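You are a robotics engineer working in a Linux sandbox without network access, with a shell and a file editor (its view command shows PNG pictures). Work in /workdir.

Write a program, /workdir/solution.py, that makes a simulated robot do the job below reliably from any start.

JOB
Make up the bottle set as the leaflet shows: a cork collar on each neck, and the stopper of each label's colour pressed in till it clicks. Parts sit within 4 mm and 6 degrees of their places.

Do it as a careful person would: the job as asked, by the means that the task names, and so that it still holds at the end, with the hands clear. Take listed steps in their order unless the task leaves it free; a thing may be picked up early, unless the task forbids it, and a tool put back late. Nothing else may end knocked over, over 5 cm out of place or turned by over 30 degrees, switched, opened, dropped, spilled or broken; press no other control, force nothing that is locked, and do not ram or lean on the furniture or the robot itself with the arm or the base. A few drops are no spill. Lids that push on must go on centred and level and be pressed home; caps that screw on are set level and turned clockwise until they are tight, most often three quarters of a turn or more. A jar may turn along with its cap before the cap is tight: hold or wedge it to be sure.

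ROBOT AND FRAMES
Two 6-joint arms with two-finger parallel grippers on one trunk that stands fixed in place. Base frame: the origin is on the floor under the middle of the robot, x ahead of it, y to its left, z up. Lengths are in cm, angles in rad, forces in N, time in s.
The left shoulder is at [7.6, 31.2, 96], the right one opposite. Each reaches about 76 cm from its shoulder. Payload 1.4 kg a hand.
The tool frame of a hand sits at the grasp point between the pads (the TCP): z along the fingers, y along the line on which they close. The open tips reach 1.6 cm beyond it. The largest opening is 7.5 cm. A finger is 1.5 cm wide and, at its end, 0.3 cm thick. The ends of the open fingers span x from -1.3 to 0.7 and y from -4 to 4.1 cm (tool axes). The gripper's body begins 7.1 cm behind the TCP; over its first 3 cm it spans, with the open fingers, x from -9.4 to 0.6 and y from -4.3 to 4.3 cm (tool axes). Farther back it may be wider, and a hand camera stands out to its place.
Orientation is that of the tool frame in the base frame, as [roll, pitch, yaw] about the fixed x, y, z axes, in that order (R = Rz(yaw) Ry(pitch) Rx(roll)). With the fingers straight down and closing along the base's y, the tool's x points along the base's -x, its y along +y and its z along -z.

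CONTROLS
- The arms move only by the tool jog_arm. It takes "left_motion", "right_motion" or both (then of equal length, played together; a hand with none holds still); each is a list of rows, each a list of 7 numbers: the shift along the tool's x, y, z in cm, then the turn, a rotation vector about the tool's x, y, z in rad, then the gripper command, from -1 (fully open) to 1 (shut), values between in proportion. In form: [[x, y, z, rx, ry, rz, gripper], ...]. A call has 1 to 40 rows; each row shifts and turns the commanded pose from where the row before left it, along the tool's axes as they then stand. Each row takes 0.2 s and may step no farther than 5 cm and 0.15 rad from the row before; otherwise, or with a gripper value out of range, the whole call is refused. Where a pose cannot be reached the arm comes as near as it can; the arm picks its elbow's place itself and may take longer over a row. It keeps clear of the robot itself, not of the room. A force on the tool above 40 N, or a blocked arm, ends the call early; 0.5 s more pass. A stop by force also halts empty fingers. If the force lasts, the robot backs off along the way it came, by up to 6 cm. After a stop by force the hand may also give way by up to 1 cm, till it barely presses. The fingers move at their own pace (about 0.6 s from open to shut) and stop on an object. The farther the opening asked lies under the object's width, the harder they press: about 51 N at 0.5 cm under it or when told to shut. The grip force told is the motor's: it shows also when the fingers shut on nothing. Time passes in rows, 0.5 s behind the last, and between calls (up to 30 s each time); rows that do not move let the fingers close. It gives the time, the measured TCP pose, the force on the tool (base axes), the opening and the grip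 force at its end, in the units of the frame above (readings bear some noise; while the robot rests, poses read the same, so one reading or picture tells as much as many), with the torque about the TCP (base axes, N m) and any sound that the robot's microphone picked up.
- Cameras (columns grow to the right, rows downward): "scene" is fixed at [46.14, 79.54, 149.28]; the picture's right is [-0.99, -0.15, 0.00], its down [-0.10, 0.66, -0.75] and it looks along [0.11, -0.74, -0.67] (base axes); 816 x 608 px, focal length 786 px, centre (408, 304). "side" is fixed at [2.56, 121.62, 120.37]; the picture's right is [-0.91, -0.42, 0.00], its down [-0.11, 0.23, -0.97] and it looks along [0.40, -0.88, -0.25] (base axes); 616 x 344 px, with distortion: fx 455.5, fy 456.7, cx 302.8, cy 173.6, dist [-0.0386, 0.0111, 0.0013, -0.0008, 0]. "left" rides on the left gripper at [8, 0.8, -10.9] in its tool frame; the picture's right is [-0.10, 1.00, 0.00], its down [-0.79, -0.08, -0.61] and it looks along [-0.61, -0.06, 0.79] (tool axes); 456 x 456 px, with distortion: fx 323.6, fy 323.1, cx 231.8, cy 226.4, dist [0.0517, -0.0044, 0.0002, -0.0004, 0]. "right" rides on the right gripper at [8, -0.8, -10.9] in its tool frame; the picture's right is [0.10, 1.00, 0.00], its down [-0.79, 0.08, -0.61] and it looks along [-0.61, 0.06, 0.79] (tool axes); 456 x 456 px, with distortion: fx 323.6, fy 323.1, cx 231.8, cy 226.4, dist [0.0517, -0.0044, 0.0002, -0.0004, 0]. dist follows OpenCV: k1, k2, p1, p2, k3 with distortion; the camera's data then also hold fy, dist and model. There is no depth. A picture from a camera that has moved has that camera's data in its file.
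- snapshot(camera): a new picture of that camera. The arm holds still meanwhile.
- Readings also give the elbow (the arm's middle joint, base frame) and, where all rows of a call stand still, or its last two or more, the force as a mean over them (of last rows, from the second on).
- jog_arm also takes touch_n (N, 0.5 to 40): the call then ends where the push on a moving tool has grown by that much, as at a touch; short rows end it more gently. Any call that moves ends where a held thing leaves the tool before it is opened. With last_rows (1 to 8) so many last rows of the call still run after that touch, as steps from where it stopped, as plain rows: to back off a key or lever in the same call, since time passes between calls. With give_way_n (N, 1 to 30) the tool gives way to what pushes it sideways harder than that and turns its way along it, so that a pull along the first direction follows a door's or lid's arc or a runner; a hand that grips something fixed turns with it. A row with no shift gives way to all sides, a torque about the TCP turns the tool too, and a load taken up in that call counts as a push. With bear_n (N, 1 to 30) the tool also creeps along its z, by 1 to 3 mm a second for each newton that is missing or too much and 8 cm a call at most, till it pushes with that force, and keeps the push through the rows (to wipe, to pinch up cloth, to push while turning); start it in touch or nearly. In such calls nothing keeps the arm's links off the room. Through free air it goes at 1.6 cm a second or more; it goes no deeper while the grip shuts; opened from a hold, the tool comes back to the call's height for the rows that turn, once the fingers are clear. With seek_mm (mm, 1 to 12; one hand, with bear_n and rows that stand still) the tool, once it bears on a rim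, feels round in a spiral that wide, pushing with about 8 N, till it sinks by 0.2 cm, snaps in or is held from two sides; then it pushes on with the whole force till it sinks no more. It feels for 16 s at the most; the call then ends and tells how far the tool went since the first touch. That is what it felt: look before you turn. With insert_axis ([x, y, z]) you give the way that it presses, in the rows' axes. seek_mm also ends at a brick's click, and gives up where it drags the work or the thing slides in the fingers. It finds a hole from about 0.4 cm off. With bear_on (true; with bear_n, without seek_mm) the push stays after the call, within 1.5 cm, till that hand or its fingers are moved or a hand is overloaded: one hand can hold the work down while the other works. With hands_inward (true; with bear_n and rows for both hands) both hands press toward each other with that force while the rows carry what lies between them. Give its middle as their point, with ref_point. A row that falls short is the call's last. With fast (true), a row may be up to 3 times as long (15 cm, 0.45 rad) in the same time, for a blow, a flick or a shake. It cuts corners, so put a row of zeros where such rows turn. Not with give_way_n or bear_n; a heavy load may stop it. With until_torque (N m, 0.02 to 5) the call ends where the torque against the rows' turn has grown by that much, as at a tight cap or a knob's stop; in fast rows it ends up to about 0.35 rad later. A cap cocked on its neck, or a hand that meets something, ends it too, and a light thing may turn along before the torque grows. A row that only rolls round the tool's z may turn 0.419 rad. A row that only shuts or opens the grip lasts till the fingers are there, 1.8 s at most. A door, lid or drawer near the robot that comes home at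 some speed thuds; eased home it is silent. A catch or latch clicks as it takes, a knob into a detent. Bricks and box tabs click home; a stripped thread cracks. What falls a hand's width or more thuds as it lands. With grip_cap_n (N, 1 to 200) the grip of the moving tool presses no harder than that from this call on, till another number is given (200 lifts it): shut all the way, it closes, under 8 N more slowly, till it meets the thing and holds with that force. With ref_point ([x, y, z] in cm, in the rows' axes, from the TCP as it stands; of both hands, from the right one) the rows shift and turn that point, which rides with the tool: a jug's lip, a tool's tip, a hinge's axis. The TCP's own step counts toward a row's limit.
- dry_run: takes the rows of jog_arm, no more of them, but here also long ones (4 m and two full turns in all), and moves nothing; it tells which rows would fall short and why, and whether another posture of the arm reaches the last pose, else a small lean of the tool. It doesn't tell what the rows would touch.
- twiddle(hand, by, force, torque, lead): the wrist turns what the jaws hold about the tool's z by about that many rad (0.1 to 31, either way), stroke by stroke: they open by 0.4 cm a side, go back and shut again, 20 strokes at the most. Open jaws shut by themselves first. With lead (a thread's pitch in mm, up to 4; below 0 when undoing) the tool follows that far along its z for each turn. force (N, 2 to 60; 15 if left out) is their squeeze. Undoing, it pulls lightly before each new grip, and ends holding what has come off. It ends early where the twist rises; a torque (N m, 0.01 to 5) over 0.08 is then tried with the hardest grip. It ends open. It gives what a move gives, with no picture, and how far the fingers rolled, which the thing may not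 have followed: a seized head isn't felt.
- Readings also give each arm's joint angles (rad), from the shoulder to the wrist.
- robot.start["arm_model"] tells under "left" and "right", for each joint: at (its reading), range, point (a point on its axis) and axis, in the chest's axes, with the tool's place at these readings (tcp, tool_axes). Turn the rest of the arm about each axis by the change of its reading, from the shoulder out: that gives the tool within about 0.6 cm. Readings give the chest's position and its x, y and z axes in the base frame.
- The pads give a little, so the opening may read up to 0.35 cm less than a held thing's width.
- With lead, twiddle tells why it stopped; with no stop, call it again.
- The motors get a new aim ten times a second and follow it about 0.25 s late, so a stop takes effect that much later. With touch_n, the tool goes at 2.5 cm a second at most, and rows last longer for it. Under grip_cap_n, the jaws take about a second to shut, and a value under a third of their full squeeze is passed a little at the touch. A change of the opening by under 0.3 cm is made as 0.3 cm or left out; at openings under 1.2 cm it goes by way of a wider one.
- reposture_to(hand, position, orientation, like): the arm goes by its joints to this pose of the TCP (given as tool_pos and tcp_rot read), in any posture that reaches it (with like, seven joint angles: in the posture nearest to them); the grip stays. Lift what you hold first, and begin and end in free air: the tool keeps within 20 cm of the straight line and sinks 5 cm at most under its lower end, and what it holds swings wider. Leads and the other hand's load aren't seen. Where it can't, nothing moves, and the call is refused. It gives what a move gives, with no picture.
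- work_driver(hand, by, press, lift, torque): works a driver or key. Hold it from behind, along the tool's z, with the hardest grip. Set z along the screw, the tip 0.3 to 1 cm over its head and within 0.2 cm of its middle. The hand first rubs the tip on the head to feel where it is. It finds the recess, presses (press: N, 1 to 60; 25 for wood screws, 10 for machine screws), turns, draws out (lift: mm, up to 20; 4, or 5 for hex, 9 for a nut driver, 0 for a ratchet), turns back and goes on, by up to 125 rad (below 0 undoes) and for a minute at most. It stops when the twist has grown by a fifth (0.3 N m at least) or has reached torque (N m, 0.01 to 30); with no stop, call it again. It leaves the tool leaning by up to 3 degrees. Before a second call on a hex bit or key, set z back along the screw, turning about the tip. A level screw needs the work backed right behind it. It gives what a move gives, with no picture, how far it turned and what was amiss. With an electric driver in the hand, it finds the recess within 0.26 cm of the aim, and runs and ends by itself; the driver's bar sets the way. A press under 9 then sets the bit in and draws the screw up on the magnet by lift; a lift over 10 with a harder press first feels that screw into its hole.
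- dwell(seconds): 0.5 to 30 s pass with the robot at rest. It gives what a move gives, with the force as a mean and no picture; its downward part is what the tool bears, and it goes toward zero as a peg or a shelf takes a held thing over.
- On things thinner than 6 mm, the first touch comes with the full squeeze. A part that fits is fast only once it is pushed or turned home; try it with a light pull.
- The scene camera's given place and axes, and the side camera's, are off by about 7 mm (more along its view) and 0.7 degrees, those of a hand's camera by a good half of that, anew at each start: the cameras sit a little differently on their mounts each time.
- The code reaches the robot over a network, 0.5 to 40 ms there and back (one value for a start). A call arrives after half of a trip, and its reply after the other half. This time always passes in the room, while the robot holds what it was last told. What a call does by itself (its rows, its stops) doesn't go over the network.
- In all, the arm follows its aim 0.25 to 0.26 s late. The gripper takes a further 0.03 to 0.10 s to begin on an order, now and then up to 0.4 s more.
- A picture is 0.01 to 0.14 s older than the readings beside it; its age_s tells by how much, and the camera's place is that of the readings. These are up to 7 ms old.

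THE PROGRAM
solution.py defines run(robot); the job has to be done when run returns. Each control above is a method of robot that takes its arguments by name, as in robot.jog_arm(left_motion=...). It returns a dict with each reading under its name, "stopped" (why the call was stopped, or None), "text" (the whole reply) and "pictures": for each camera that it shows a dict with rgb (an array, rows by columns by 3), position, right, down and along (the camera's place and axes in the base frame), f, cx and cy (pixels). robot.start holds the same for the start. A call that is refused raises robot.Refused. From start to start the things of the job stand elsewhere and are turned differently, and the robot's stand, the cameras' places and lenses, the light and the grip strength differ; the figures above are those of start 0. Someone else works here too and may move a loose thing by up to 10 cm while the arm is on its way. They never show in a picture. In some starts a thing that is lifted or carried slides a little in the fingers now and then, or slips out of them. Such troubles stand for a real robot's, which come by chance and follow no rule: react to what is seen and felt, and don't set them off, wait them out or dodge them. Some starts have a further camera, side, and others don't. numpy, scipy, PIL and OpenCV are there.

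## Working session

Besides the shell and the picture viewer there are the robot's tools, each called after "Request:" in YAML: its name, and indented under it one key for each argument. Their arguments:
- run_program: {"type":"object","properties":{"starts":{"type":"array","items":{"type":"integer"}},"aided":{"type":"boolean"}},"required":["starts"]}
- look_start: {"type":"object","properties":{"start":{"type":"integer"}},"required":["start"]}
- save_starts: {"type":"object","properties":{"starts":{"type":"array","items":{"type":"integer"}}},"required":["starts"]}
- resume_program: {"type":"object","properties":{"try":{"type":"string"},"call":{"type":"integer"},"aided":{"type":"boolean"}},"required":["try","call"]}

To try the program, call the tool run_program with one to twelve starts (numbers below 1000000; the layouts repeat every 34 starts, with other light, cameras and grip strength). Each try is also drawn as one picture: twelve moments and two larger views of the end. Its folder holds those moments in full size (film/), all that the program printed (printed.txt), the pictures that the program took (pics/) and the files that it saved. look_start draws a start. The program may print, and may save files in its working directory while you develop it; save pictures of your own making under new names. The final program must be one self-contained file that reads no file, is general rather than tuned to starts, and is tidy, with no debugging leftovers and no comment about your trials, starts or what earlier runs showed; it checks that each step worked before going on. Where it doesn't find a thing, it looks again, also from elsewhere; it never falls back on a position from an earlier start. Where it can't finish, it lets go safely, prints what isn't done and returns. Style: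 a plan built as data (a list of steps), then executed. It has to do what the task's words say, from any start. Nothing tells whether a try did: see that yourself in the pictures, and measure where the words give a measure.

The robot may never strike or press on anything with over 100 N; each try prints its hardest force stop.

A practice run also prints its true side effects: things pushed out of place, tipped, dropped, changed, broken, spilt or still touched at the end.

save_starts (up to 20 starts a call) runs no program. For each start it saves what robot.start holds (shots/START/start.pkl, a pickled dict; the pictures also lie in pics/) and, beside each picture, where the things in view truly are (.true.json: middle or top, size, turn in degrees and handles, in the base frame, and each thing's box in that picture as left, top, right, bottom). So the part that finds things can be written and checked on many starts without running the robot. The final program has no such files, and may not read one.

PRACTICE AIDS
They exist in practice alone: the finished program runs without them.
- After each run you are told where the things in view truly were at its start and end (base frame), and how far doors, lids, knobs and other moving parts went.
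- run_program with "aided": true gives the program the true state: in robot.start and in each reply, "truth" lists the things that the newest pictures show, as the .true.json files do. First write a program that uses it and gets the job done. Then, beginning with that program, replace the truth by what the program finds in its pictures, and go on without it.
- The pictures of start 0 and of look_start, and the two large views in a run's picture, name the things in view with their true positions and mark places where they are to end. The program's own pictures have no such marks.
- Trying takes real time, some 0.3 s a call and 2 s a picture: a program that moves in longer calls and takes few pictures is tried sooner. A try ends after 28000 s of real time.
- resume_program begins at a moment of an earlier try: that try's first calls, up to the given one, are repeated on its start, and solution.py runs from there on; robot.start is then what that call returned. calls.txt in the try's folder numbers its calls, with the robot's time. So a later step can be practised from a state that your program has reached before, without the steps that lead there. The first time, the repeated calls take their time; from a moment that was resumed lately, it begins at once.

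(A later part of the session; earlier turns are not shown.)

```bash
cd /workdir && cat src/4_tracking.py src/5_finding.py
```

```text
# ------------------------------------------------------------------ pictures

PAINTS = {  # ranges of log(red / green), log(blue / green) and log(brightness), all against the table's colour
    "red": ((0.3, 1.6), (-0.15, 0.15), (-1.6, 0.2)),
    "black": ((-0.03, 0.1), (-0.1, 0.05), (-2.3, -0.9)),
    "white": ((-0.05, 0.06), (-0.08, 0.05), (-0.7, 0.6)),
    "yellow": ((0.05, 0.3), (-2.2, -0.6), (-1.3, 0.3)),
    "green": ((-0.7, -0.1), (-0.7, -0.08), (-1.7, -0.7)),
    "brown": ((0.16, 0.7), (-0.7, -0.06), (-1.8, -0.9)),
    "blue": ((-0.35, 0.02), (0.2, 1.0), (-1.7, -0.6)),
    "clear": ((-0.1, 0.02), (-0.1, 0.02), (-0.9, 0.1)),
    "cork": ((0.12, 0.33), (-0.46, -0.16), (-1.7, -0.1)),
    "dark wood": ((0.08, 0.32), (-0.3, -0.05), (-1.0, -0.3)),
    "pale wood": ((0.1, 0.25), (-0.38, -0.12), (-0.35, 0.05)),
    "hollow": ((0.15, 0.45), (-0.5, -0.08), (-2.8, -1.0)),
    "ink": ((0.08, 0.45), (-0.45, -0.04), (-2.4, -0.7)),
    "table": ((-0.04, 0.06), (-0.07, 0.05), (-0.9, 0.4)),
    "brass": ((0.1, 0.22), (-0.8, -0.36), (-1.2, 0.1)),
}
WORK_AREA = ((12.0, 84.0), (-70.0, 70.0))


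def table_grid(spacing):
    xs, ys = np.meshgrid(*(np.arange(low, high, spacing) for low, high in WORK_AREA))
    return np.c_[xs.ravel(), ys.ravel(), np.full(xs.size, TABLE_HEIGHT)]


class Picture:
    """One picture, with the lens that took it and the uncertain frame of its camera."""

    def __init__(self, data, camera):
        self.camera, self.rgb = camera, np.asarray(data["rgb"])
        self.size = np.array(self.rgb.shape[1::-1])
        self.focal = np.array([data["f"], data.get("fy", data["f"])])
        self.centre = np.array([data["cx"], data["cy"]]) - 0.5
        self.distortion = data.get("dist", (0.0, 0.0))[:2]
        self.smooth = cv2.GaussianBlur(self.rgb.astype(np.float32), (0, 0), 0.6)
        self.ridges, self.tints, self.likenesses = None, None, {}

    def pixels(self, local):
        """Projects points that are given in the camera's frame."""
        flat = local[..., :2] / np.maximum(local[..., 2:], 0.5)
        square = np.minimum((flat ** 2).sum(-1, keepdims=True), 2)
        return flat * (1 + square * (self.distortion[0] + square * self.distortion[1])) * self.focal + self.centre

    def project(self, points):
        return self.pixels(carry(inverse(self.camera.pose()), points))

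    def slopes(self, points):
        """Pixels of the points, and how they change as the points shift."""
        pixels = self.project(points + np.vstack([np.zeros(3), 1e-3 * np.eye(3)])[:, None])
        return pixels[0], np.moveaxis(pixels[1:] - pixels[0], 0, -1) / 1e-3

    def covers(self, points, border=5):
        local = carry(inverse(self.camera.pose()), points)
        pixels = self.pixels(local)
        return (local[..., 2] > 3) & ((pixels > border) & (pixels < self.size - 1 - border)).all(-1)

    def sample(self, pixels, image=None, method=cv2.INTER_LINEAR):
        image = self.smooth if image is None else image
        flat = pixels.reshape(-1, 2).astype(np.float32)
        grid = np.resize(flat, (len(flat) // 4096 + 1, min(len(flat), 4096), 2))
        values = cv2.remap(image, grid, None, method, borderMode=cv2.BORDER_REPLICATE)
        return values.reshape(-1, *image.shape[2:])[:len(flat)].reshape(*pixels.shape[:-1], *image.shape[2:])

    def likeness(self, paint, points):
        """How like a paint the picture is where the points lie, from 0 to 1."""
        if self.tints is None:
            grid = table_grid(1.0)
            colours = np.vstack([self.sample(self.project(grid))[self.covers(grid)], self.smooth[::40, ::40].reshape(-1, 3)])
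            colours = colours[np.argsort(np.ptp(np.log(colours + 4), axis=1).clip(0.45), kind="stable")[:len(colours) * 2 // 3]]
            shades = self.smooth / np.median(colours[colours.sum(1) >= np.median(colours.sum(1))], 0).clip(1) + 0.05
            self.tints = np.log(np.dstack([shades[..., 0] / shades[..., 1], shades[..., 2] / shades[..., 1], shades.mean(2)]))
        if paint not in self.likenesses:
            low, high = np.transpose(PAINTS[paint])
            beyond = (self.tints - self.tints.clip(low, high)) / (0.05, 0.06, 0.2)
            self.likenesses[paint] = np.exp(-0.5 * (beyond ** 2).sum(2)).astype(np.float32)
        return self.sample(self.project(points), self.likenesses[paint])

    def nearest_edges(self, pixels, along, radius):
        """Offset and contrast of the likeliest edge across each piece of outline."""
        steps = np.arange(-radius - 1, radius + 1.01, 0.5)
        across = pixels[:, None] + (along[:, ::-1] * (-1, 1))[:, None] * steps[:, None]
        strips = [self.sample(across + k * along[:, None], method=cv2.INTER_CUBIC) for k in (-1.2, 0, 1.2)]
        profile = sum(strips) / 3
        slope = length(profile[:, 2:] - profile[:, :-2])
        skewed = length(strips[2] - strips[0])[:, 1:-1] / 2.4
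        contrast = np.maximum(slope - 1.5 * skewed, 0) / (profile[:, 1:-1].mean(2) + 25)
        peaks = (slope[:, 1:-1] >= slope[:, 2:]) & (slope[:, 1:-1] > slope[:, :-2])
        merit = peaks * np.sqrt(contrast[:, 1:-1]) * np.exp(-0.5 * (steps[2:-2] / (0.7 * radius)) ** 2)
        rows, best = np.arange(len(pixels)), merit.argmax(1) + 1
        before, peak, after = (slope[rows, best + k] for k in (-1, 0, 1))
        seen = merit.max(1) > 0
        offset = steps[best + 1] + 0.25 * (before - after) / np.minimum(before - 2 * peak + after, -1e-6)
        return np.where(seen, offset, 0), contrast[rows, best] * seen

    def edge_scores(self, pixels, along):
        """How well an edge of the right direction runs within a pixel or two of each place."""
        if self.ridges is None:
            tone = np.log(self.smooth + 25)
            dx, dy = cv2.Sobel(tone, cv2.CV_32F, 1, 0) / 8, cv2.Sobel(tone, cv2.CV_32F, 0, 1) / 8
            xx, xy, yy = (cv2.GaussianBlur((a * b).sum(2), (0, 0), 0.8) for a, b in ((dx, dx), (dx, dy), (dy, dy)))
            angles = (np.arange(8) * np.pi / 8).astype(np.float32)
            slopes = [np.sqrt(np.abs(xx * s * s - 2 * xy * s * c + yy * c * c)) for s, c in zip(np.sin(angles), np.cos(angles))]
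            self.ridges = np.zeros((8, *xx.shape), np.float32)
            for k in range(8):
                edge = np.maximum(slopes[k] - 1.5 * slopes[k - 4], 0)
                edge /= edge + 0.06
                self.ridges[k] = cv2.GaussianBlur(cv2.dilate(edge, np.ones((3, 3))), (0, 0), 1.0) - cv2.blur(edge, (21, 21))
        direction = np.rint(np.arctan2(along[..., 1], along[..., 0]) * 8 / np.pi).astype(int) % 8
        spot = np.rint(pixels).astype(int).clip(0, self.size - 1)
        return self.ridges[direction, spot[..., 1], spot[..., 0]]


def hidden(points, eye, blockers, owner=None):
    """Which points lie behind a blocker as seen from the eye."""
    covered = np.zeros(len(points), bool)
    for blocker in blockers:
        back = inverse(blocker.pose())
        covered |= blocker.shape.hides(carry(back, points), carry(back, eye), 0.0 if blocker is owner else 0.2)
    return covered


class Trace:
    """The part of a thing's outline that a picture should show, and how it lies to the picture's edges."""

    def __init__(self, picture, thing, blockers):
        self.picture, self.thing = picture, thing
        place, eye = thing.pose(), picture.camera.position()
        own_eye = carry(inverse(place), eye)
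        points, steps = thing.shape.outline(own_eye)
        facing = ~thing.shape.hides(points, own_eye) if thing in blockers else np.ones(len(points), bool)
        shown = facing & picture.covers(carry(place, points))
        if shown.any():
            shown[shown] = ~hidden(carry(place, points[shown]), eye, [b for b in blockers if b is not thing])
        self.points, self.steps, self.share = points[shown], steps[shown], shown.sum() / facing.sum()
        self.support = 0.0

    def aim(self):
        """Projects the outline as now believed; the slopes are for a motion of the thing against the camera."""
        place = self.thing.pose()
        arms = self.points @ place[:3, :3].T
        self.pixels, slopes = self.picture.slopes(arms + place[:3, 3])
        along = np.einsum("nij,nj->ni", slopes, self.steps @ place[:3, :3].T)
        self.along, self.weights = unit(along), np.minimum(length(along) / 4, 1)
        self.slopes = np.concatenate([slopes, np.cross(arms[:, None], slopes)], 2)
        self.motions = twists_at(place[:3, 3], self.thing.motions() - self.picture.camera.motions())

    def measure(self, radius):
        self.aim()
        self.offsets, contrast = self.picture.nearest_edges(self.pixels, self.along, radius)
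        self.sharpness = np.clip(contrast / 0.08, 0, 1) ** 2
        self.across = np.einsum("ni,nij->nj", self.along[:, ::-1] * (-1, 1), self.slopes)
        agreement = self.sharpness / (1 + (self.offsets / 0.9) ** 4)
        self.support = agreement @ self.weights / (self.weights.sum() + 2)
        return self.support


def fit(belief, traces, prior, radii):
    """Moves the mean till the outlines lie on the edges; returns the drop in covariance and the strain on the prior."""
    depths = [0.004 * np.r_[trace.thing.middle() - trace.picture.camera.position(), 0, 0, 0] for trace in traces]
    scatter = block_diag(*(np.diag(np.square([0.015] * 3 + [0.002] * 3)) + np.outer(depth, depth) for depth in depths))
    for radius in radii:
        for trace in traces:
            trace.measure(radius)
        motions = np.vstack([trace.motions for trace in traces])
        cross = belief.cov @ motions.T
        spread, start = motions @ cross + scatter, motions @ (prior - belief.mean)
        moves = np.zeros(len(start))
        for _ in range(5):
            blocks, pulls = [], []
            for trace, move in zip(traces, moves.reshape(-1, 6)):
                misfit = (trace.offsets - trace.across @ move) / (0.3 * radius)
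                weighted = trace.across.T * (trace.weights * trace.sharpness / (1 + misfit ** 2) / (0.3 * radius) ** 2)
                blocks.append(weighted @ trace.across)
                pulls.append(weighted @ trace.offsets)
            information = block_diag(*blocks)
            blend = np.linalg.inv(np.eye(len(start)) + information @ spread)
            pull = blend @ (np.concatenate(pulls) - information @ start)
            moves = start + spread @ pull
        belief.mean = prior + cross @ pull
    drop = cross @ blend @ information @ cross.T
    return (drop + drop.T) / 2, pull @ spread @ pull


def likely_means(belief, traces, count=3):
    """Tries the belief's widest doubts on a grid; returns the means that put the outlines best on edges."""
    for trace in traces:
        trace.aim()
    values, vectors = np.linalg.eigh(belief.cov)
    root = vectors * np.sqrt(values.clip(0))
    pick = slice(None, None, 1 + sum(len(trace.points) for trace in traces) // 250)
    slopes = np.vstack([trace.slopes[pick] @ (trace.motions @ root) for trace in traces])
    pixels, along, weights = (np.concatenate([getattr(trace, name)[pick] for trace in traces])
                              for name in ("pixels", "along", "weights"))
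    flat = slopes.reshape(-1, len(root))
    values, vectors = np.linalg.eigh(flat.T @ flat / len(pixels))
    widths, modes = np.sqrt(values[:-4:-1].clip(1e-6)), vectors[:, :-4:-1]
    reach = np.minimum(3 * widths / 2.5, 24).astype(int)
    axes = [np.linspace(-3, 3, 2 * steps + 1) * (steps > 0) for steps in reach]
    grid = np.stack(np.meshgrid(*axes), -1).reshape(-1, 3)
    grid = grid[length(grid) <= 3.05]
    flow = (slopes @ modes).astype(np.float32)
    scores = np.concatenate([traces[0].picture.edge_scores(pixels + np.einsum("gk,nik->gni", part, flow), along) @ weights
                             for part in np.array_split(grid, 1 + len(grid) // 4000)])
    scores = scores / weights.sum() - 0.003 * length(grid) ** 2
    means = []
    while len(means) < count and np.isfinite(scores.max()):
        best = grid[scores.argmax()]
        means.append(belief.mean + root @ modes @ best)
        scores[length((grid - best) * widths) < 6] = -np.inf
    return means


def track(picture, things, blockers, least=0.4):
    """Updates the belief with the things that the picture bears out; returns the traces of all in view."""
    belief = picture.camera.belief

    def traces_of(chosen):
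        return [trace for trace in (Trace(picture, thing, blockers) for thing in chosen) if len(trace.points) >= 12]

    prior, traces = belief.mean.copy(), traces_of(things)
    best, best_merit = prior, -np.inf
    for mean in likely_means(belief, traces) if traces else []:
        belief.mean = mean
        traces = traces_of(things)
        if traces:
            strain = fit(belief, traces, prior, (5, 3, 2))[1]
            merit = sum((trace.measure(2) - 0.2) * trace.weights.sum() for trace in traces) - 0.2 * strain
            if merit > best_merit:
                best, best_merit = belief.mean, merit
    belief.mean = best
    traces = traces_of(things)
    borne_out = [trace for trace in traces if trace.measure(2) > least]
    if borne_out:
        belief.cov = belief.cov - fit(belief, borne_out, prior, (2, 2))[0]
    else:
        belief.mean = prior
    for trace in traces:
        trace.measure(2)
    return {trace.thing: trace for trace in traces}


# ------------------------------------------------------------------ finding

def facing(places, eye):
    """Spins poses of a round part about its axis till their x axis faces the eye."""
    axes, toward = places[:, :3, 2], eye - places[:, :3, 3]
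    fronts = unit(toward - axes * (toward * axes).sum(1, keepdims=True))
    spun = places.copy()
    spun[:, :3, 0], spun[:, :3, 1] = fronts, np.cross(axes, fronts)
    return spun


def spread_over(places, points):
    """The points as each of many poses carries them."""
    return points @ places[:, :3, :3].transpose(0, 2, 1) + places[:, None, :3, 3]


def paint_match(picture, thing, blockers):
    """How well the patches that the picture should show of a thing have their colours, and no rival's."""
    eye = picture.camera.position()
    place = facing(thing.pose()[None], eye)[0] if thing.shape.walls else thing.pose()
    matches = []
    for patch, *paints in zip(thing.shape.patches, thing.paints, *thing.rivals):
        points = carry(place, patch)
        shown = picture.covers(points) & ~hidden(points, eye, blockers, thing)
        if shown.mean() > 0.3:
            matches.append([picture.likeness(paint, points[shown]).mean() for paint in paints])
    if not matches:
        return 0.3
    own, *rivals = np.prod(matches, 0) ** (1 / len(matches))
    return own * (0.3 if max(rivals, default=0) > own + 0.05 else 1)


def steep(picture, points):
    """Whether the camera looks down on the points steeply enough to tell small things apart."""
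    return unit(picture.camera.position() - points)[..., 2] > 0.42


def table_share(picture, centre, radius, blockers):
    """How much of a ring on the table looks like table, of the part in view; None if too little is."""
    points = ring(radius, TABLE_HEIGHT, count=24)[0] + (centre[0], centre[1], 0)
    shown = picture.covers(points) & ~hidden(points, picture.camera.position(), blockers)
    return picture.likeness("table", points[shown]).mean() if shown.sum() >= 6 else None


def rough_merits(picture, thing, places):
    """A quick rating of many poses of about the same tilt, by colours and edges."""
    eye, shape = picture.camera.position(), thing.shape
    places = facing(places, eye) if shape.walls else places
    own_eye, colours = carry(inverse(places[len(places) // 2]), eye), np.ones(len(places))
    for patch, paint in zip(shape.patches, thing.paints):
        colours *= (0.1 + 0.9 * picture.likeness(paint, spread_over(places, patch)).mean(1)) ** (1 / len(thing.paints))
    likely = np.flatnonzero(colours > max(0.25, 0.6 * colours.max()))
    merits = np.zeros(len(places))
    points, steps = shape.outline(own_eye)
    shown = np.flatnonzero(~shape.hides(points, own_eye))
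    shown = shown[::1 + len(shown) // 48]
    for some in np.array_split(likely, 1 + len(likely) // 5000) if len(likely) else []:
        starts = spread_over(places[some], points[shown])
        pixels = picture.project(starts)
        along = picture.project(spread_over(places[some], (points + 0.1 * steps)[shown])) - pixels
        inside = ((pixels > 0) & (pixels < picture.size)).all(-1)
        merits[some] = colours[some] * (0.15 + (picture.edge_scores(pixels, along) * inside).mean(1))
    return merits


def resting_places(picture, thing, tilt, blockers, reach):
    """Batches of the poses in view in which a thing could rest, within reach of where it was last."""
    shape, eye = thing.shape, picture.camera.position()
    if shape is LEAFLET:
        spacing, headings = 0.8, np.radians(np.arange(-111, -68, 3))
    elif not shape.walls:
        spacing, headings = 1.0, np.radians(np.arange(0, 180, 5))
    else:
        spacing, headings = 0.4, np.radians(np.arange(0, 360, 15)) if 0 < tilt < np.pi else [0.0]
    grid = table_grid(spacing)
    grid = grid[length(grid[:, :2] - thing.position()[:2]) < reach]
    for blocker in blockers:
        if blocker.shape in (STAND, HOLDER) and shape.walls and thing.missed:
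            grid[blocker.shape.distance(carry(inverse(blocker.pose()), grid + Z)) < 0, 2] += blocker.shape.height
    middles = grid + Z * (carry(shape.resting(tilt, 0), Z * shape.height / 2)[2] - TABLE_HEIGHT)
    seen = picture.covers(middles, 0)
    if shape.walls:
        seen[seen] = steep(picture, middles[seen]) & ~hidden(middles[seen] + Z * 0.5, eye, blockers)
    for heading in headings if seen.any() else []:
        places = np.tile(shape.resting(tilt, heading), (seen.sum(), 1, 1))
        places[:, :3, 3] += grid[seen] - Z * TABLE_HEIGHT
        yield places


def slack(shape, place, shift, turning):
    """Doubts of a resting pose: along the table, and about the vertical where that shows."""
    return shift, shift, 0.0, 0.0, 0.0, 0.0 if shape.walls and abs(place[2, 2]) > 0.9 else turning


def clashes(thing, other, eye):
    """Whether a thing would stand in another, or be one with a thing of its kind as the eye sees them."""
    lines_of_sight = unit(np.array([thing.middle(), other.middle()]) - eye) * length(thing.middle() - eye)
    return (other.shape.distance(carry(inverse(other.pose()), thing.middle())) < 0.4
            or (other.shape is thing.shape and length(lines_of_sight[0] - lines_of_sight[1]) < thing.shape.radius))


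def examine(picture, thing, place, blockers):
    """Fits a thing to the picture from a rough pose, leaving the belief alone; returns a merit and the fitted pose."""
    scratch, shape = Belief(), thing.shape
    view, trial = copy.copy(picture), Thing(scratch, shape, paints=thing.paints)
    view.camera, trial.rivals = Frame(scratch, None, picture.camera.pose()), thing.rivals
    if shape is STAND and place[:3, 0] @ thing.pose()[:3, 0] < 0:
        place = place @ HALF_TURN
    trial.attach(None, place, slack(shape, place, *((0.5, 0.12) if shape.walls else (1.0, 0.05))))
    others, shown = [blocker for blocker in blockers if not blocker.rides(thing)], [trial]
    for rider in (blocker for blocker in blockers if blocker.rides(thing)):
        shown.append(Thing(scratch, rider.shape))
        shown[-1].attach(trial, inverse(thing.pose()) @ rider.pose(), np.zeros(6))
    trace = track(view, [trial], others + shown, least=0.2).get(trial)
    if trace is None or any(clashes(trial, other, view.camera.position()) for other in others):
        return 0.0, place
    merit = trace.support * paint_match(view, trial, others + shown) * min(1, trace.share / (0.8 if shape.walls else 0.55))
    around = table_share(view, trial.middle(), shape.radius + 1.5, others + shown) if shape.walls else None
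    return merit * (1 if around is None else min(1, around / 0.6)), trial.pose()


def find(picture, thing, blockers, tilts, reach):
    """The merit and pose of the best match for a thing in a picture."""
    found = []
    for tilt in tilts:
        merits, places = [np.zeros(0)], [np.zeros((0, 4, 4))]
        for batch in resting_places(picture, thing, tilt, blockers, reach):
            rated = rough_merits(picture, thing, batch)
            best = np.argsort(-rated)[:300]
            merits.append(rated[best])
            places.append(batch[best])
        merits, places = np.concatenate(merits), np.concatenate(places)
        marks = spread_over(places, np.array([[0, 0, 0], Z * thing.shape.height]))
        for _ in range(4):
            if merits.max(initial=0) > 0.1:
                best = merits.argmax()
                found.append(examine(picture, thing, places[best], blockers))
                merits[length(marks - marks[best]).max(1) < 1.5] = 0
        if any(merit > 0.7 for merit, _ in found):
            break
    return max(found, key=lambda match: match[0], default=(0.0, None))
```

```bash
cd /workdir && cat src/6_arm.py src/7_planning.py
```

```text
# ------------------------------------------------------------------ arms

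class Arm:
    """One arm with its hand and camera. Goals are true poses; friction and the load's weight are fed forward."""
    FRICTION = np.array([0.0063, 0.0072, 0.0068, 0.012, 0.0115, 0.0102])
    FRICTION_BY_LOAD = np.array([0.0, 0.0015, 0.0015, 0.005, 0.008, 0.0])
    DROOP = np.array([0.0, 0.002, 0.0027, 0.0, 0.0, 0.0])
    STIFFNESS = np.array([80.0, 80.0, 80.0, 35.0, 12.0, 12.0])
    LENS_AXES = np.array([[-0.0975, -0.787, -0.609], [0.995, -0.077, -0.060], [0.0, -0.612, 0.791]])
    BOTTLE_WEIGHT = 1.2

    def __init__(self, robot, belief, name):
        self.robot, self.name, self.side = robot, name, SIDES[name]
        self.linkage = Linkage(belief, self.side)
        mirror = np.array([[self.side, 1, 1], [1, self.side, self.side], [1, 1, 1]])
        mount = pose((8.0, 0.78 * self.side, -10.9), Rotation.from_matrix(self.LENS_AXES * mirror).as_matrix())
        self.camera = Frame(belief, self.linkage, mount, (0.27, 0.25, 0.36, 0.005, 0.005, 0.005))
        self.hand, self.links = Thing(belief, gripper(FULL_OPENING)), Thing(belief, Shape("arm", []))
        self.hand.parent = self.linkage
        self.reply, self.opening, self.load = robot.start, FULL_OPENING, None
        self.joints = self.read_joints()
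        self.assume_at_rest()
        self.direction, self.extra_friction, self.way_out = np.zeros(6, int), np.zeros(6), []
        self.synced = self.parked = self.heard_click = False
        self.take(robot.start)

    def read_joints(self):
        rotation = Rotation.from_euler("xyz", self.reply[f"{self.name}_tcp_rot"]).as_matrix()
        joints = backward(self.side, pose(self.reply[f"{self.name}_tool_pos"], rotation))
        return np.delete(self.reply[f"{self.name}_joint angles"], 2) if joints is None else joints

    def take(self, reply):
        self.reply, self.push = reply, reply[f"{self.name}_contact_force"][2]
        self.joints, self.width = self.read_joints(), reply[f"{self.name}_gripper_width"]
        self.heard_click |= any(line.startswith("heard") and ("snap" in line or "click" in line)
                                for line in reply["text"].splitlines())
        self.linkage.observe(self.joints, np.tanh((self.command - self.joints) / 0.004))
        self.hand.shape = gripper(self.width)
        self.links.shape = self.outline_links()

    def outline_links(self):
        """The room that the links, the wrist's motor and the camera's rod take up."""
        _, points, directions = forward(self.side, self.joints)
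        points = carry(self.linkage.mounting(), points)
        palm, lens = carry(self.pose(), [(-4.4, 0, -13), (9, 0, -12)])
        bones = [(a, b, 4.2) for a, b in itertools.pairwise([*points[1:], palm])]
        bones += [(points[4], points[4] + 6.5 * self.side * directions[4], 3.5), (palm, lens, 1.6)]
        cube = np.array(list(itertools.product((-1, 1), repeat=3)))
        return Shape("arm", [Hull([*(a + half * cube), *(b + half * cube)]) for a, b, half in bones])

    def pose(self):
        return self.linkage.pose()

    def holds(self, shape):
        return abs(self.width + 0.12 - 2 * shape.radius) < 0.3

    def rows(self, commands):
        """The rows for some joint commands, as finely as the robot takes them, and the commanded pose at their end."""
        rows, aim = [], self.aim
        for joints in commands:
            step = inverse(aim) @ forward(self.side, joints)[0]
            shift, twist = step[:3, 3].round(2), np.radians(np.degrees(turn_vector(step[:3, :3])).round(2))
            rows.append([*shift.tolist(), *twist.tolist(), 1 - 2 * self.opening / FULL_OPENING])
            aim = aim @ pose(shift, turn(twist))
        return {f"{self.name}_motion": rows}, aim

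    def assume_at_rest(self):
        """Takes the commanded pose to be the measured one."""
        self.command, self.aim = self.joints, forward(self.side, self.joints)[0]

    def passes(self, route):
        """Whether the robot would let the arm through these joint readings."""
        try:
            return "fall short" not in self.robot.dry_run(**self.rows(route)[0])["text"]
        except self.robot.Refused:
            return False

    def stride(self, start, end):
        """The share of a full row that a joint step takes."""
        step = inverse(forward(self.side, start)[0]) @ forward(self.side, end)[0]
        return max(length(step[:3, 3]) / 4.5, length(turn_vector(step[:3, :3])) / 0.13, np.abs(end - start).max() / 0.15)

    def play(self, goals):
        """Runs through joint commands, a row each unless the step is too long for one."""
        commands = [self.command]
        for goal in np.clip(goals, JOINT_LOW + 0.005, JOINT_HIGH - 0.005):
            commands += list(np.linspace(commands[-1], goal, int(self.stride(commands[-1], goal)) + 2)[1:])
        for first in range(1, len(commands), 40):
            part = commands[first:first + 40]
            rows, aim = self.rows(part)
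            reply = self.robot.jog_arm(**rows)
            self.command, self.aim = part[-1], aim
            self.take(reply)
            trouble = reply["stopped"] or ("it fell short" if "out of reach" in reply["text"] else None)
            if trouble:
                self.synced = False
                self.assume_at_rest()
            if self.load and not self.holds(self.load.shape):
                raise Setback(f"the {self.load.name} slipped from the {self.name} hand")
            if trouble:
                raise Obstruction(f"the {self.name} arm stopped: {trouble}")

    def sync(self):
        """Pins the robot's commanded pose down again after a call that left it unknown."""
        if self.synced:
            return
        tool = forward(self.side, self.joints)[0]
        try:
            reply = self.robot.reposture_to(hand=self.name, position=tool[:3, 3].tolist(),
                                            orientation=Rotation.from_matrix(tool[:3, :3]).as_euler("xyz").tolist())
        except self.robot.Refused:
            return
        self.synced = not reply["stopped"]
        self.assume_at_rest()
        self.take(reply)

    def strain(self, joints):
        """The joints' offsets that push the tool down with one newton."""
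        tool, points, directions = forward(self.side, joints)
        return -0.01 * np.cross(directions, tool[:3, 3] - points)[:, 2] / self.STIFFNESS

    def order(self, joints, direction=0):
        """The command that makes the joints stop at some readings if they come in a direction; 0 urges them neither way."""
        weights = np.abs(gravity_torques(*forward(self.side, joints)))
        friction = self.FRICTION + self.FRICTION_BY_LOAD * weights + self.extra_friction
        sag = self.strain(joints) * self.BOTTLE_WEIGHT * bool(self.load and self.load.shape is BOTTLE)
        return joints + direction * friction - self.DROOP - sag

    def follow(self, route, pace=0.8, free=True):
        """Moves through joint readings, easing in and out; moves in free air teach the friction."""
        route = np.array([self.joints, *route])
        marks = np.cumsum([0] + [self.stride(a, b) + 1e-6 for a, b in itertools.pairwise(route)])
        count = int(marks[-1] / pace) + 2
        speeds = np.minimum(np.minimum(np.arange(count), np.arange(count)[::-1]) * 0.35 + 0.35, 1)
        places = np.cumsum(speeds) / speeds.sum() * marks[-1]
        commands, anchor = [self.command], self.joints.copy()
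        for stop in np.array([np.interp(places, marks, column) for column in route.T]).T:
            moving = np.abs(stop - anchor) > 0.0008
            self.direction[moving], anchor[moving] = np.sign(stop - anchor)[moving], stop[moving]
            commands.append(np.where(moving, self.order(stop, self.direction), commands[-1]))
        self.play(commands[1:] + commands[-1:])
        if free and self.synced:
            shortfall = self.direction * (route[-1] - self.joints).clip(-0.008, 0.008) * (np.abs(route[-1] - route[0]) > 0.03)
            self.extra_friction = (self.extra_friction + 0.15 * shortfall).clip(-0.004, 0.008)

    def straight(self, start, end):
        """Joint readings along the straight way between two poses."""
        shift, twist = end[:3, 3] - start[:3, 3], turn_vector(end[:3, :3] @ start[:3, :3].T)
        shares = np.linspace(0, 1, int(max(length(shift) / 2, length(twist) / 0.1)) + 2)[1:]
        route = [self.linkage.solve(pose(start[:3, 3] + k * shift, turn(k * twist) @ start[:3, :3]), self.direction)
                 for k in shares]
        if any(joints is None or joint_margin(joints) < -0.02 for joints in route):
            raise Obstruction(f"the {self.name} arm cannot reach there")
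        return route

    def glide(self, *goals, pace=0.55, free=True):
        """Moves in straight lines through poses."""
        legs = [self.straight(a, b) for a, b in itertools.pairwise([self.pose(), *goals])]
        self.follow([joints for leg in legs for joints in leg], pace, free)

    def crossing(self, point, goal):
        """How far a point in the tool's frame misses a goal if the shoulder alone lowers it, and the slopes of that."""
        point = carry(self.pose(), point)
        slopes = twists_at(point, self.linkage.joint_motions())[:3]
        flatten = np.c_[np.eye(2), -slopes[:2, 1] / slopes[2, 1]]
        return flatten @ (point - goal), flatten @ slopes

    def line_up(self, point, goal, tolerance):
        """Trims the first joint and the wrist, each with a short run-up, till the point would come down on the goal."""
        trim = np.zeros(6)
        for _ in range(6):
            miss, slopes = self.crossing(point, goal)
            steps = np.zeros(6)
            steps[[0, 3]] = np.linalg.solve(slopes[:, [0, 3]], -miss)
            chosen = np.abs(steps) * length(slopes.T) > tolerance
            if not chosen.any():
                return
            wanted, self.direction[chosen] = self.joints + steps.clip(-0.04, 0.04), 1
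            resting = np.r_[self.command[0], self.order(self.joints)[1:]]
            run_up = np.where(chosen, self.order(wanted, -1) - 0.012, resting)
            arrival = np.where(chosen, self.order(wanted, 1) + trim, resting)
            self.play([run_up, run_up, (run_up + arrival) / 2, arrival, arrival])
            trim += 0.6 * chosen * (wanted - self.joints)

    def sink(self, point, height):
        """Lowers a point in the tool's frame to a height by the shoulder alone, while friction holds the other joints."""
        point, shoulder = carry(self.pose(), point), np.eye(6)[1]
        start = self.order(self.joints, shoulder)
        step = (height - point[2]) / twists_at(point, self.linkage.joint_motions())[2, 1]
        start[0], self.direction[1] = (start[0] + self.command[0]) / 2, 1
        self.play([start + shoulder * step * share for share in (0, 0.2, 0.4, 0.6, 0.8, 1, 1)])

    def press(self, start, force):
        """Pushes straight down with about a force, by leaning the command on from a start."""
        goal = start + force * self.strain(self.joints)
        self.play([*np.linspace(self.command, goal, 4)[1:], goal])

    def ease(self):
        """Takes all push off the hand."""
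        for _ in range(3):
            self.play([*np.linspace(self.command, self.joints - self.DROOP, 4)[1:]])
            if abs(self.push) < 8:
                return

    def set_opening(self, opening):
        self.opening = min(opening, FULL_OPENING)
        self.play([self.command] * 3)

    def withdraw(self):
        """Leaves the work by the way that was planned for it."""
        while self.way_out and self.way_out[0][2, 3] < self.pose()[2, 3] + 0.2:
            self.way_out.pop(0)
        if self.way_out:
            first = self.way_out[0]
            straight_up = [shifted(self.pose(), Z * (first[2, 3] - self.pose()[2, 3]))] if len(self.way_out) > 1 else [first]
            self.glide(*straight_up, *self.way_out[1:])
        self.way_out = []


# ------------------------------------------------------------------ planning

CEILING = TABLE_HEIGHT + 16.0
PITCHES = sorted(np.radians(np.r_[-60:45:5, 45:63:2.5, 70:151:10, -150:-69:10]), key=lambda pitch: abs(pitch - 0.25))
SPINS = [pose(rotation=turn(Z * angle)) for angle in np.radians(np.arange(0, 360, 10))]
PINCH = np.array([0.0, 0.0, 0.9])
GRIP_HEIGHT = {"bottle": 5.4, "collar": 0.95, "stopper": 2.8}
RELAY_COST = 2.5


@dataclass
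class Margins:
    """The fingers' play round a part, the gaps kept to things and the table, the elbow's least bend, and the pinch."""
    play: float
    gap: float
    table: float
    elbow: float
    pinch: np.ndarray


MARGINS = (Margins(2.2, 0.3, 0.8, 0.5, PINCH), Margins(1.2, 0.3, 0.5, 0.42, PINCH),
           Margins(0.8, -0.15, 0.2, 0.35, PINCH + (-0.25, 0, 0.35)))


def hold_for(shape, pitch, pinch):
    """The pose in the tool's frame of a round part that is gripped at a pitch to its axis."""
    rotation = tool_rotation(0, pitch).T
    return pose(pinch - rotation @ Z * GRIP_HEIGHT[shape.name], rotation)


def hand_balls(opening):
    """Centres and radii of balls that stand for the hand, in the tool's frame."""
    balls = []
    for z, sign in itertools.product((1.4, 0.4, -0.6, -1.6, -3, -4.4, -5.8, -7.1), (1, -1)):
        back, thick = np.interp(-z, (-1.6, 0, 7.1), (-0.5, -1.9, -8)), np.interp(-z, (-1.4, 1.3, 7.1), (0.3, 0.7, 3.1))
        balls += [(x, sign * (opening / 2 + y), z, 0) for x in (0.7, back / 2, back) for y in (0, thick)]
    balls += [(x, y, -8.3, 1.5) for x in (-8, -5.6, -3.2, -0.8) for y in (-3.2, 0, 3.2)]
    balls += [(-4.4, 0, z, 3) for z in (-12, -15, -18)] + [(-9.5, 0, -19.5, 4)]
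    balls += [(x, 0, -12.5, 1.1) for x in (0, 2, 4, 6)]
    balls += [(x, y, z, 0.4) for x, z in ((7.7, -11.85), (9, -10.85), (10, -12.15), (8.7, -13.15)) for y in (-1.7, 0, 1.7)]
    return np.array(balls)


def part_balls(shape, hold):
    """The same for a part whose pose in the tool's frame is hold."""
    points = np.vstack([ring(solid.radius + 0.05, z, count=10)[0] for solid in shape.solids
                        for z in np.linspace(solid.low, solid.high, 2 + int((solid.high - solid.low) / 3))])
    return np.c_[carry(hold, points), np.zeros(len(points))]


def lowest(balls, tool):
    return (balls[:, :3] @ tool[2, :3] - balls[:, 3]).min() + tool[2, 3]


class Obstacles:
    """Things as they are believed to stand, for measuring gaps to them."""

    def __init__(self, things):
        self.entries = [(thing, inverse(thing.pose()), thing.position()) for thing in things]

    def gap(self, centres, radii, skip=None):
        least = np.inf
        for thing, back, position in self.entries:
            extent = thing.shape.radius + 3 + (thing.shape.height if back[2, 2] < 0.9 else 0)
            near = length(centres[:, :2] - position[:2]) - radii < extent
            if thing is not skip and near.any():
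                least = min(least, (thing.shape.distance(carry(back, centres[near])) - radii[near]).min())
        return least

    def sweep(self, balls, start, end, skip=None):
        """The least gap of balls on a straight way."""
        shift = end[:3, 3] - start[:3, 3]
        centres = carry(start, balls[:, :3]) + np.linspace(0, 1, int(length(shift) / 1.2) + 2)[:, None, None] * shift
        return self.gap(centres.reshape(-1, 3), np.tile(balls[:, 3], len(centres)), skip)

    def hide(self, target, eye, base):
        """Whether anything but the base and what it bears stands between the eye and a target."""
        return any(thing.shape.hides(carry(back, [target]), carry(back, eye), 0.4).any()
                   for thing, back, _ in self.entries if not base or not (thing is base or thing.rides(base)))


@dataclass(eq=False)
class Spot:
    """A pose for a part, how far it must rise from there to be free, and what it sits in or on."""
    place: np.ndarray
    rise: float = 1.2
    base: Thing = None


@dataclass
class Visit:
    """A way for a hand down to a spot: from the perch to the lifted pose, then straight down to its work."""
    arm: Arm
    spot: Spot
    spin: np.ndarray
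    hold: np.ndarray
    opening: float
    cost: float = 0.0
    lifted: np.ndarray = None
    perch: np.ndarray = None

    def work(self):
        return self.spot.place @ self.spin @ inverse(self.hold)

    def resembles(self, other):
        step = inverse(self.work()) @ other.work()
        return self.arm is other.arm and length(step[:3, 3]) < 2 and length(turn_vector(step[:3, :3])) < 0.3


class Planner:
    """Rates ways of taking and placing one part."""

    def __init__(self, arms, things, part, margins, barred=()):
        self.arms, self.part, self.margins, self.barred = arms, part, margins, barred
        self.obstacles = Obstacles(thing for thing in things if thing is not part)
        self.opening = 2 * part.shape.radius + margins.play
        self.hand = hand_balls(self.opening)
        self.holder = next((arm for arm in arms if arm.load is part), None)
        self.visits = {}

    def posture_cost(self, arm, tool):
        joints = arm.linkage.solve(tool)
        if joints is None or joint_margin(joints) < 0.06 or joints[2] < self.margins.elbow or abs(joints[0]) > 1.9:
            return np.inf
        return (max(0, 0.2 - joint_margin(joints)) * 8 + max(0, 0.9 - joints[2]) * 4
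                + 0.5 * (joints[4] - np.pi / 2) ** 2 + 0.1 * joints[5] ** 2)

    def complete(self, visit):
        """Adds the best way out, and the cost of tight gaps and of a blocked view; false if there is none."""
        arm, work, base, obstacles = visit.arm, visit.work(), visit.spot.base, self.obstacles
        lifted = visit.lifted = shifted(work, Z * visit.spot.rise)
        points = forward(arm.side, arm.linkage.solve(work))[1]
        gap = min(obstacles.sweep(self.hand, work, lifted), obstacles.gap(np.linspace(points[2], points[4], 8), np.full(8, 4.0)))
        if gap < self.margins.gap or any(visit.resembles(other) for other in self.barred):
            return False
        held, target = part_balls(self.part.shape, visit.hold), carry(visit.spot.place, Z * self.part.shape.height / 2)
        climb = max(CEILING - lowest(np.vstack([self.hand, held]), lifted), 3.0)
        inward = unit((arm_root(arm.side) - target) * (1, 1, 0))
        ways = []
        for penalty, way in ((0, -work[:3, 2]), (0.15, Z - work[:3, 2]), (0.3, Z), (0.4, Z + 0.35 * inward - work[:3, 2] / 2)):
            perch = shifted(lifted, way * climb / way[2])
            posture = max(self.posture_cost(arm, place) for place in (lifted, perch))
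            if np.isfinite(posture):
                tight = min(gap, obstacles.sweep(self.hand, lifted, perch), obstacles.sweep(held, lifted, perch, base) + 0.3)
                blocked = np.mean([obstacles.hide(target, carry(place, (8, 0, -10.9)), base) for place in (lifted, perch)])
                if tight >= self.margins.gap:
                    ways.append((penalty + 0.3 * posture + 1.5 * max(0, 1.8 - tight) ** 2 + 1.5 * blocked, perch))
                    if tight > 1.8 and not blocked:
                        break
        if ways:
            extra, visit.perch = min(ways, key=lambda option: option[0])
            visit.cost += extra
        return bool(ways)

    def best_visit(self, arm, spot, hold):
        """The best workable visit to a spot with the part held so, if there is one."""
        options, best, bound = [], None, np.inf
        for spin in SPINS:
            visit = Visit(arm, spot, spin, hold, self.opening)
            work = visit.work()
            if (work[2, 2] < -0.45 and abs(work[2, 1]) < 0.55 and lowest(self.hand, work) > TABLE_HEIGHT - 0.1
                    and lowest(self.hand[self.hand[:, 2] < -3], work) > TABLE_HEIGHT + self.margins.table):
                visit.cost = self.posture_cost(arm, work) + 4 * abs(work[2, 1])
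                options.append(visit)
        for visit in sorted(options, key=lambda option: option.cost):
            if visit.cost < bound - 0.15 and self.complete(visit) and visit.cost < bound:
                best, bound = visit, visit.cost
        return best

    def visit(self, arm, spot, pitch):
        if (arm, spot, pitch) not in self.visits:
            self.visits[arm, spot, pitch] = self.best_visit(arm, spot, hold_for(self.part.shape, pitch, self.margins.pinch))
        return self.visits[arm, spot, pitch]

    def transfer(self, start, goal, bound=np.inf):
        """The cost and the visits of the cheapest way from start to goal in one grip; no start means from the hand."""
        if start is None:
            placing = self.best_visit(self.holder, goal, self.part.local())
            return (placing.cost, [placing]) if placing and placing.cost < bound else (np.inf, [])
        best = []
        for pitch, arm in itertools.product(PITCHES, self.arms):
            cost = (5 if goal.base else 1) * min(abs(pitch - 0.25), 1.3) ** 2
            for spot in (goal, start) if goal.base else (start, goal):
                visit = self.visit(arm, spot, pitch) if cost < bound - 0.15 else None
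                cost += visit.cost if visit else np.inf
            if cost < bound:
                bound, best = cost, [self.visit(arm, start, pitch), self.visit(arm, goal, pitch)]
        return (bound if best else np.inf), best

    def stations(self, goal, places, tier):
        """Where the part may go next, with the cost of going on: the goal, then standing rests, then lying ones."""
        if tier == 0:
            return [(0.0, goal)]
        shape = self.part.shape
        room = np.array([shape.radius if tier == 1 else shape.height / 2 + 1])
        free = [place for place in places if self.obstacles.gap(np.array([[*place, TABLE_HEIGHT + 1]]), room) > 2.5]
        rests = [Spot(shape.resting(0, 0, place)) for place in free[:12 if tier == 1 else 4]]
        if tier == 1:
            return [(RELAY_COST + self.transfer(rest, goal)[0], rest) for rest in rests]
        stations = []
        for rest, heading in itertools.product(rests, np.radians(np.arange(0, 360, 45))):
            lying, tipped = (Spot(shape.resting(tilt, heading, rest.place[:2, 3])) for tilt in (shape.tilts[1], 1.8))
            onward = 2 * RELAY_COST + self.transfer(lying, rest)[0]
            stations += [(onward, lying), (onward + 1, tipped)]
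        return stations

    def next_visits(self, start, goal, places, tiers=(0, 1, 2)):
        """The visits of the best next move: a taking and a placing, or a placing alone for a part in a hand."""
        if start and not any(self.visit(arm, start, pitch) for pitch in PITCHES for arm in self.arms):
            return []
        least, best = np.inf, []
        for tier in tiers:
            if least < (0, RELAY_COST + 1, np.inf)[tier]:
                break
            for onward, spot in sorted(self.stations(goal, places, tier), key=lambda station: station[0]):
                cost, visits = self.transfer(start, spot, least - onward) if onward < least else (np.inf, [])
                if visits:
                    least, best = onward + cost, visits
        return best
```

```bash
cd /workdir && cat src/8_scene.py exp/dev.py
```

```text
# ------------------------------------------------------------------ the scene

SET = (("green", "red"), ("brown", "black"), ("blue", "white"), ("clear", "yellow"))  # glass and label, from the left


class Scene:
    """All that is known of the table, kept up to date from pictures."""

    def __init__(self, robot):
        self.robot, self.belief = robot, Belief()
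        belief, pictures = self.belief, robot.start["pictures"]
        self.arms = [Arm(robot, belief, name) for name in SIDES]
        fixed = pictures["scene"]
        axes = Rotation.from_matrix(np.c_[fixed["right"], fixed["down"], fixed["along"]]).as_matrix()
        self.cameras = {arm.name: arm.camera for arm in self.arms}
        self.cameras["scene"] = Frame(belief, None, pose(fixed["position"], axes), [0.7] * 3 + [0.01] * 3)
        self.trunk, self.leaflet = Thing(belief, TRUNK), Thing(belief, LEAFLET, paints=("ink", "white"))
        self.stand = Thing(belief, STAND, paints=("dark wood", "hollow", "table"))
        self.holder = Thing(belief, HOLDER, paints=("pale wood", "hollow", "table"))
        self.bottles = [Thing(belief, BOTTLE, glass, (label, glass)) for glass, label in SET]
        self.stoppers = [Thing(belief, STOPPER, label, (label, "cork")) for _, label in SET]
        self.collars = [Thing(belief, COLLAR, "cork", ("cork",)) for _ in SET]
        for kind in (self.bottles, self.stoppers):
            for thing in kind:
                thing.rivals = [other.paints for other in kind if other is not thing]
        self.things = [self.stand, self.holder, self.leaflet, *self.bottles, *self.stoppers, *self.collars]
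        self.plate_evidence, self.thorough, self.footprints = 0.0, False, []
        for arm in self.arms:
            track(Picture(pictures[arm.name], arm.camera), [arm.hand], [])

    def obstacles(self):
        return [thing for thing in self.things if thing.sightings] + [self.trunk]

    def blockers(self, picture):
        links = [arm.links for arm in self.arms if arm.camera is not picture.camera]
        return self.obstacles() + [arm.hand for arm in self.arms] + links

    def look(self, camera):
        """Takes a picture and brings the belief up to date; returns the things that turned up in a new place."""
        picture = Picture(self.robot.snapshot(camera=camera)["pictures"][camera], self.cameras[camera])
        for arm in self.arms:
            if arm.load and arm.name == camera:
                self.watch_load(picture, arm)
        loads = [arm.load for arm in self.arms]
        standing = [thing for thing in self.things if thing.sightings and thing is not self.leaflet and thing not in loads]
        merits = {}
        for thing, trace in self.follow(picture, standing).items():
            if trace.share > 0.5 and steep(picture, thing.middle()):
                paint = paint_match(picture, thing, self.blockers(picture))
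                merits[thing] = float(trace.support * (max(paint, trace.support) if thing.sightings >= 2 else paint))
                thing.missed = merits[thing] < 0.18
                thing.sightings += (merits[thing] > 0.3) - (thing.missed and thing.sightings == 1)
        turned_up = []
        for thing in self.things:
            doubtful = not thing.sightings or thing.missed or merits.get(thing, 1) < 0.45
            if doubtful and thing.parent is None and self.search(picture, thing, merits.get(thing, 0)):
                turned_up.append(thing)
        self.footprints += [thing.position()[:2] for thing in merits if thing.sightings == 2 and thing.parent is None]
        if self.stand.sightings and not self.stand.missed:
            self.read_plate(picture)
        return turned_up

    def follow(self, picture, things):
        """Tracks the things; where most of them are off together, the arm that bears the camera is doubted instead."""
        belief, linkage = self.belief, picture.camera.parent

        def outcome():
            traces = track(picture, things, self.blockers(picture))
            verdicts = [trace.support > 0.45 for trace in traces.values() if trace.share > 0.3]
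            return sum(verdicts), len(verdicts), traces, (belief.mean, belief.cov)

        prior = belief.mean.copy(), belief.cov.copy()
        borne_out, in_view, traces, state = outcome()
        if linkage and in_view >= 2 and borne_out <= in_view / 3:
            belief.mean, belief.cov = prior
            linkage.doubt()
            second = outcome()
            if second[0] >= borne_out + 2:
                return second[2]
            belief.mean, belief.cov = state
        return traces

    def watch_load(self, picture, arm):
        """Finds how the part now sits between the fingers, where it may have slid."""
        part, down = arm.load, -arm.pose()[2, :3]
        swing = np.r_[np.cross(Y, part.local()[:3, 3] - PINCH), Y]
        for slide, angle in ((0.08, 0.012), (0.6, 0.15)):
            self.belief.loosen(part.block, np.c_[np.r_[down * slide, 0, 0, 0], np.r_[X * slide / 3, 0, 0, 0], swing * angle])
            trace = track(picture, [part], self.blockers(picture)).get(part)
            part.missed = trace is None or trace.support < 0.4
            if not part.missed:
                return

    def search(self, picture, thing, merit_now):
        """Looks for a thing that is not where it was; tells whether it turned up somewhere else."""
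        known = thing.sightings or thing.missed
        blockers = [blocker for blocker in self.blockers(picture) if blocker is not thing and not blocker.missed]
        tilts = thing.shape.tilts if known or self.thorough else thing.shape.tilts[:1]
        merit, place = find(picture, thing, blockers, tilts, 15.0 if thing.sightings else np.inf)
        if merit < max(0.36 if self.thorough else 0.45, merit_now + 0.15):
            return False
        step = inverse(thing.pose()) @ place
        moved = not thing.sightings or length(step[:3, 3]) > 0.7 or step[2, 2] < 0.95
        doubts = slack(thing.shape, place, 5.0, 0.3) if thing is not self.leaflet else (5, 5, 1, 0.04, 0.04, 0.3)
        thing.attach(None, place, doubts)
        thing.sightings, thing.missed = 1 if moved else thing.sightings, False
        drop = fit(self.belief, [Trace(picture, thing, blockers + [thing])], self.belief.mean.copy(), (2, 2))[0]
        self.belief.cov = self.belief.cov - drop
        if thing is self.stand and moved:
            self.plate_evidence = min(self.plate_evidence, 0.1)
        return moved

    def read_plate(self, picture):
        """Weighs which long side of the stand bears the brass plate, and keeps that side toward the stand's -y."""
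        place, eye, blockers = self.stand.pose(), picture.camera.position(), self.blockers(picture)
        for sign in (1, -1):
            middle, ends = (carry(place, [(x, -3.85 * sign, z) for x in xs for z in (1.1, 1.5, 1.9)])
                            for xs in ((-4, -3, -1.5, 0, 1.5, 3, 4), (-12, -9, -7, 7, 9, 12)))
            middle, ends = (points[picture.covers(points) & ~hidden(points, eye, blockers, self.stand)]
                            for points in (middle, ends))
            squareness = -sign * unit(eye - place[:3, 3]) @ place[:3, 1]
            if len(middle) >= 9 and len(ends) >= 6 and squareness > 0.2:
                brass = picture.likeness("brass", middle).mean() - picture.likeness("brass", ends).mean()
                self.plate_evidence += sign * (brass - 0.2) * min(1, squareness / 0.4)
        if self.plate_evidence < 0:
            self.stand.home, self.plate_evidence = self.stand.home @ HALF_TURN, -self.plate_evidence

    def lose(self, thing):
        """Gives up the pose of a thing, but keeps its last place to search from."""
        thing.attach(None, thing.pose(), np.zeros(6))
        thing.sightings, thing.missed = 0, True

    def width(self, side):
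        """How far out to one side the room is known to be free: over the robot's platform and round the things."""
        return max([44.0] + [side * y + 10 for _, y in self.footprints])

    def free_places(self):
        """Places that must be on the table, because they lie amid things that stood on it; the handiest come first."""
        planes, grid = ConvexHull(self.footprints).equations, table_grid(5.0)[:, :2]
        grid = grid[(grid @ planes[:, :2].T + planes[:, 2]).max(1) < -1.5]
        return grid[np.argsort(length((grid - (38, 0)) * (1, 1.3)))]




# ---- development logging
import time as _time, pickle as _pickle
_log = open("log.txt", "w")
_state = dict(n=0, t=0.0, job=None, truth={})
np.set_printoptions(precision=2, suppress=True, linewidth=200)
_print = print
def L(*a):
    _print("%6.1f" % _state["t"], *a, file=_log, flush=True)
def print(*a):
    L("PRINT", *a); _print("%.0f" % _state["t"], " ".join(map(str, a)).split(": ", 1)[-1][:70])
def _wrap(cls, name, before=None, after=None):
    f = getattr(cls, name)
    def g(self, *a, **k):
        if before: before(self, *a, **k)
        r = f(self, *a, **k)
        if after: after(self, r, *a, **k)
        return r
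    setattr(cls, name, g)
def _took(self, r, reply):
    _state["t"] = reply.get("t", _state["t"])
    heard = [l for l in reply["text"].splitlines() if l.startswith("heard")]
    if "out of reach" in reply["text"] or reply.get("stopped"): L("TEXT", reply["text"][:400].replace("\n", " | "))
    if heard or reply.get("stopped"): L("   ", self.name, heard, reply.get("stopped"))
_wrap(Arm, "take", after=_took)
_track = track
def track(picture, things, blockers, least=0.4):
    r = _track(picture, things, blockers, least)
    if _state["job"] and picture.camera.belief is _state["job"].belief:
        _state["pic"] = picture; _state.setdefault("traces", {}).update(r)
    return r
def _short(t): return t.name.replace(" bottle", "B").replace(" stopper", "S").replace("cork collar", "C%d" % (_state["job"].scene.collars.index(t) if t.shape is COLLAR else 0))
def _looked(self, r, camera):
    pic, traces = _state["pic"], _state.pop("traces", {})
    _state["n"] += 1
    L("look %d %s" % (_state["n"], camera), " ".join("%s:%.2f%s" % (_short(t), tr.support, "!" * int(t.missed)) for t, tr in traces.items() if tr.share > 0.3),
      "NEW " + " ".join("%s%s%s" % (_short(t), t.middle(), "" if t.pose()[2, 2] > 0.9 else "tilt%.0f" % np.degrees(np.arccos(t.pose()[2, 2]))) for t in r) if r else "")
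    for arm in self.arms:
        if arm.load and arm.name == camera:
            h = arm.load.local(); L("     hold", carry(h, Z * GRIP_HEIGHT[arm.load.shape.name]), "pitch %.1f" % np.degrees(np.arctan2(-h[0, 2], -h[2, 2])), "w", arm.width)
    sc = 2 if camera != "scene" else 1.5
    im = cv2.resize(pic.rgb, None, fx=sc, fy=sc, interpolation=cv2.INTER_CUBIC)[..., ::-1].copy()
    for t in self.things:
        if t.sightings:
            tr = Trace(pic, t, self.blockers(pic))
            if len(tr.points) > 3:
                tr.measure(2)
                for u, o, s in zip(tr.pixels, tr.offsets, tr.sharpness):
                    cv2.circle(im, tuple(((u + .5) * sc - .5).round().astype(int)), 1, (0, 255, 0) if s > .4 and abs(o) < 1 else (0, 0, 255), -1)
                cv2.putText(im, "%s %.2f" % (_short(t), tr.support), tuple((tr.pixels.mean(0) * sc).astype(int)), 0, .45, (255, 0, 255), 1)
    cv2.imwrite("o%03d.jpg" % _state["n"], im, [cv2.IMWRITE_JPEG_QUALITY, 85])
_wrap(Scene, "look", after=_looked)
_wrap(Linkage, "doubt", before=lambda self: L("DOUBT", self.side, self.joints))
def _made(self, r, robot): _state["job"] = self
_wrap(Job, "__init__", after=_made)
def _surveyed(self, r):
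    L("SURVEY plate %.2f" % self.scene.plate_evidence, "stand yaw %.0f" % np.degrees(np.arctan2(*self.scene.stand.pose()[1::-1, 0])), " ".join("%s%s*%d" % (_short(t), t.middle()[:2], t.sightings) for t in self.scene.things))
_wrap(Job, "survey", after=_surveyed)
def _visit(self, v, step, *a):
    L("VISIT", step.words, v.arm.name, "held" if v.arm.load else "take", "pitch %.0f" % np.degrees(np.arctan2(-v.hold[0, 2], -v.hold[2, 2])), "cost %.1f open %.1f" % (v.cost, v.opening), "at", v.spot.place[:3, 3], "q", v.arm.linkage.solve(v.work()), "cpu %.0f" % _time.process_time())
    _state["step"] = step
_wrap(Job, "next_visit", after=_visit)
def _st(name):
    def after(self, r, *a, **k):
        st = _state.get("step")
        L("    ", name, "off", st.offset() if st and self.load else "", "F", np.array(self.reply[self.name + "_contact_force"]), "c-q", ((self.command - self.joints) * 1e3).round().astype(int), *(["arg", a[-1]] if name in ("press", "set_opening") else []), "w", self.width)
    _wrap(Arm, name, after=after)
for _n in ("line_up", "sink", "press", "ease", "set_opening"): _st(_n)
def _lined(self, r, point, goal, tol): L("      miss", self.crossing(point, goal)[0])
_wrap(Arm, "line_up", after=_lined)
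def _glided(self, r, *goals, **k):
    e = inverse(goals[-1]) @ self.pose(); st = _state.get("step")
    L("     glide err", self.pose()[:3, 3] - goals[-1][:3, 3], "%.1fdeg" % np.degrees(length(turn_vector(e[:3, :3]))), "F", np.array(self.reply[self.name + "_contact_force"]), *(["off", st.offset()] if st and self.load and length(st.offset()) < 7 else []))
_wrap(Arm, "glide", after=_glided)
_run = run
def run(robot):
    _run(robot)
    j = _state["job"]
    L("END", [(a.name, j.belief.mean[a.linkage.terms[0]], a.extra_friction * 1e3) for a in j.arms])
    _print("end t=%.0f looks=%d cpu=%.0f" % (_state["t"], _state["n"], _time.process_time()))
```

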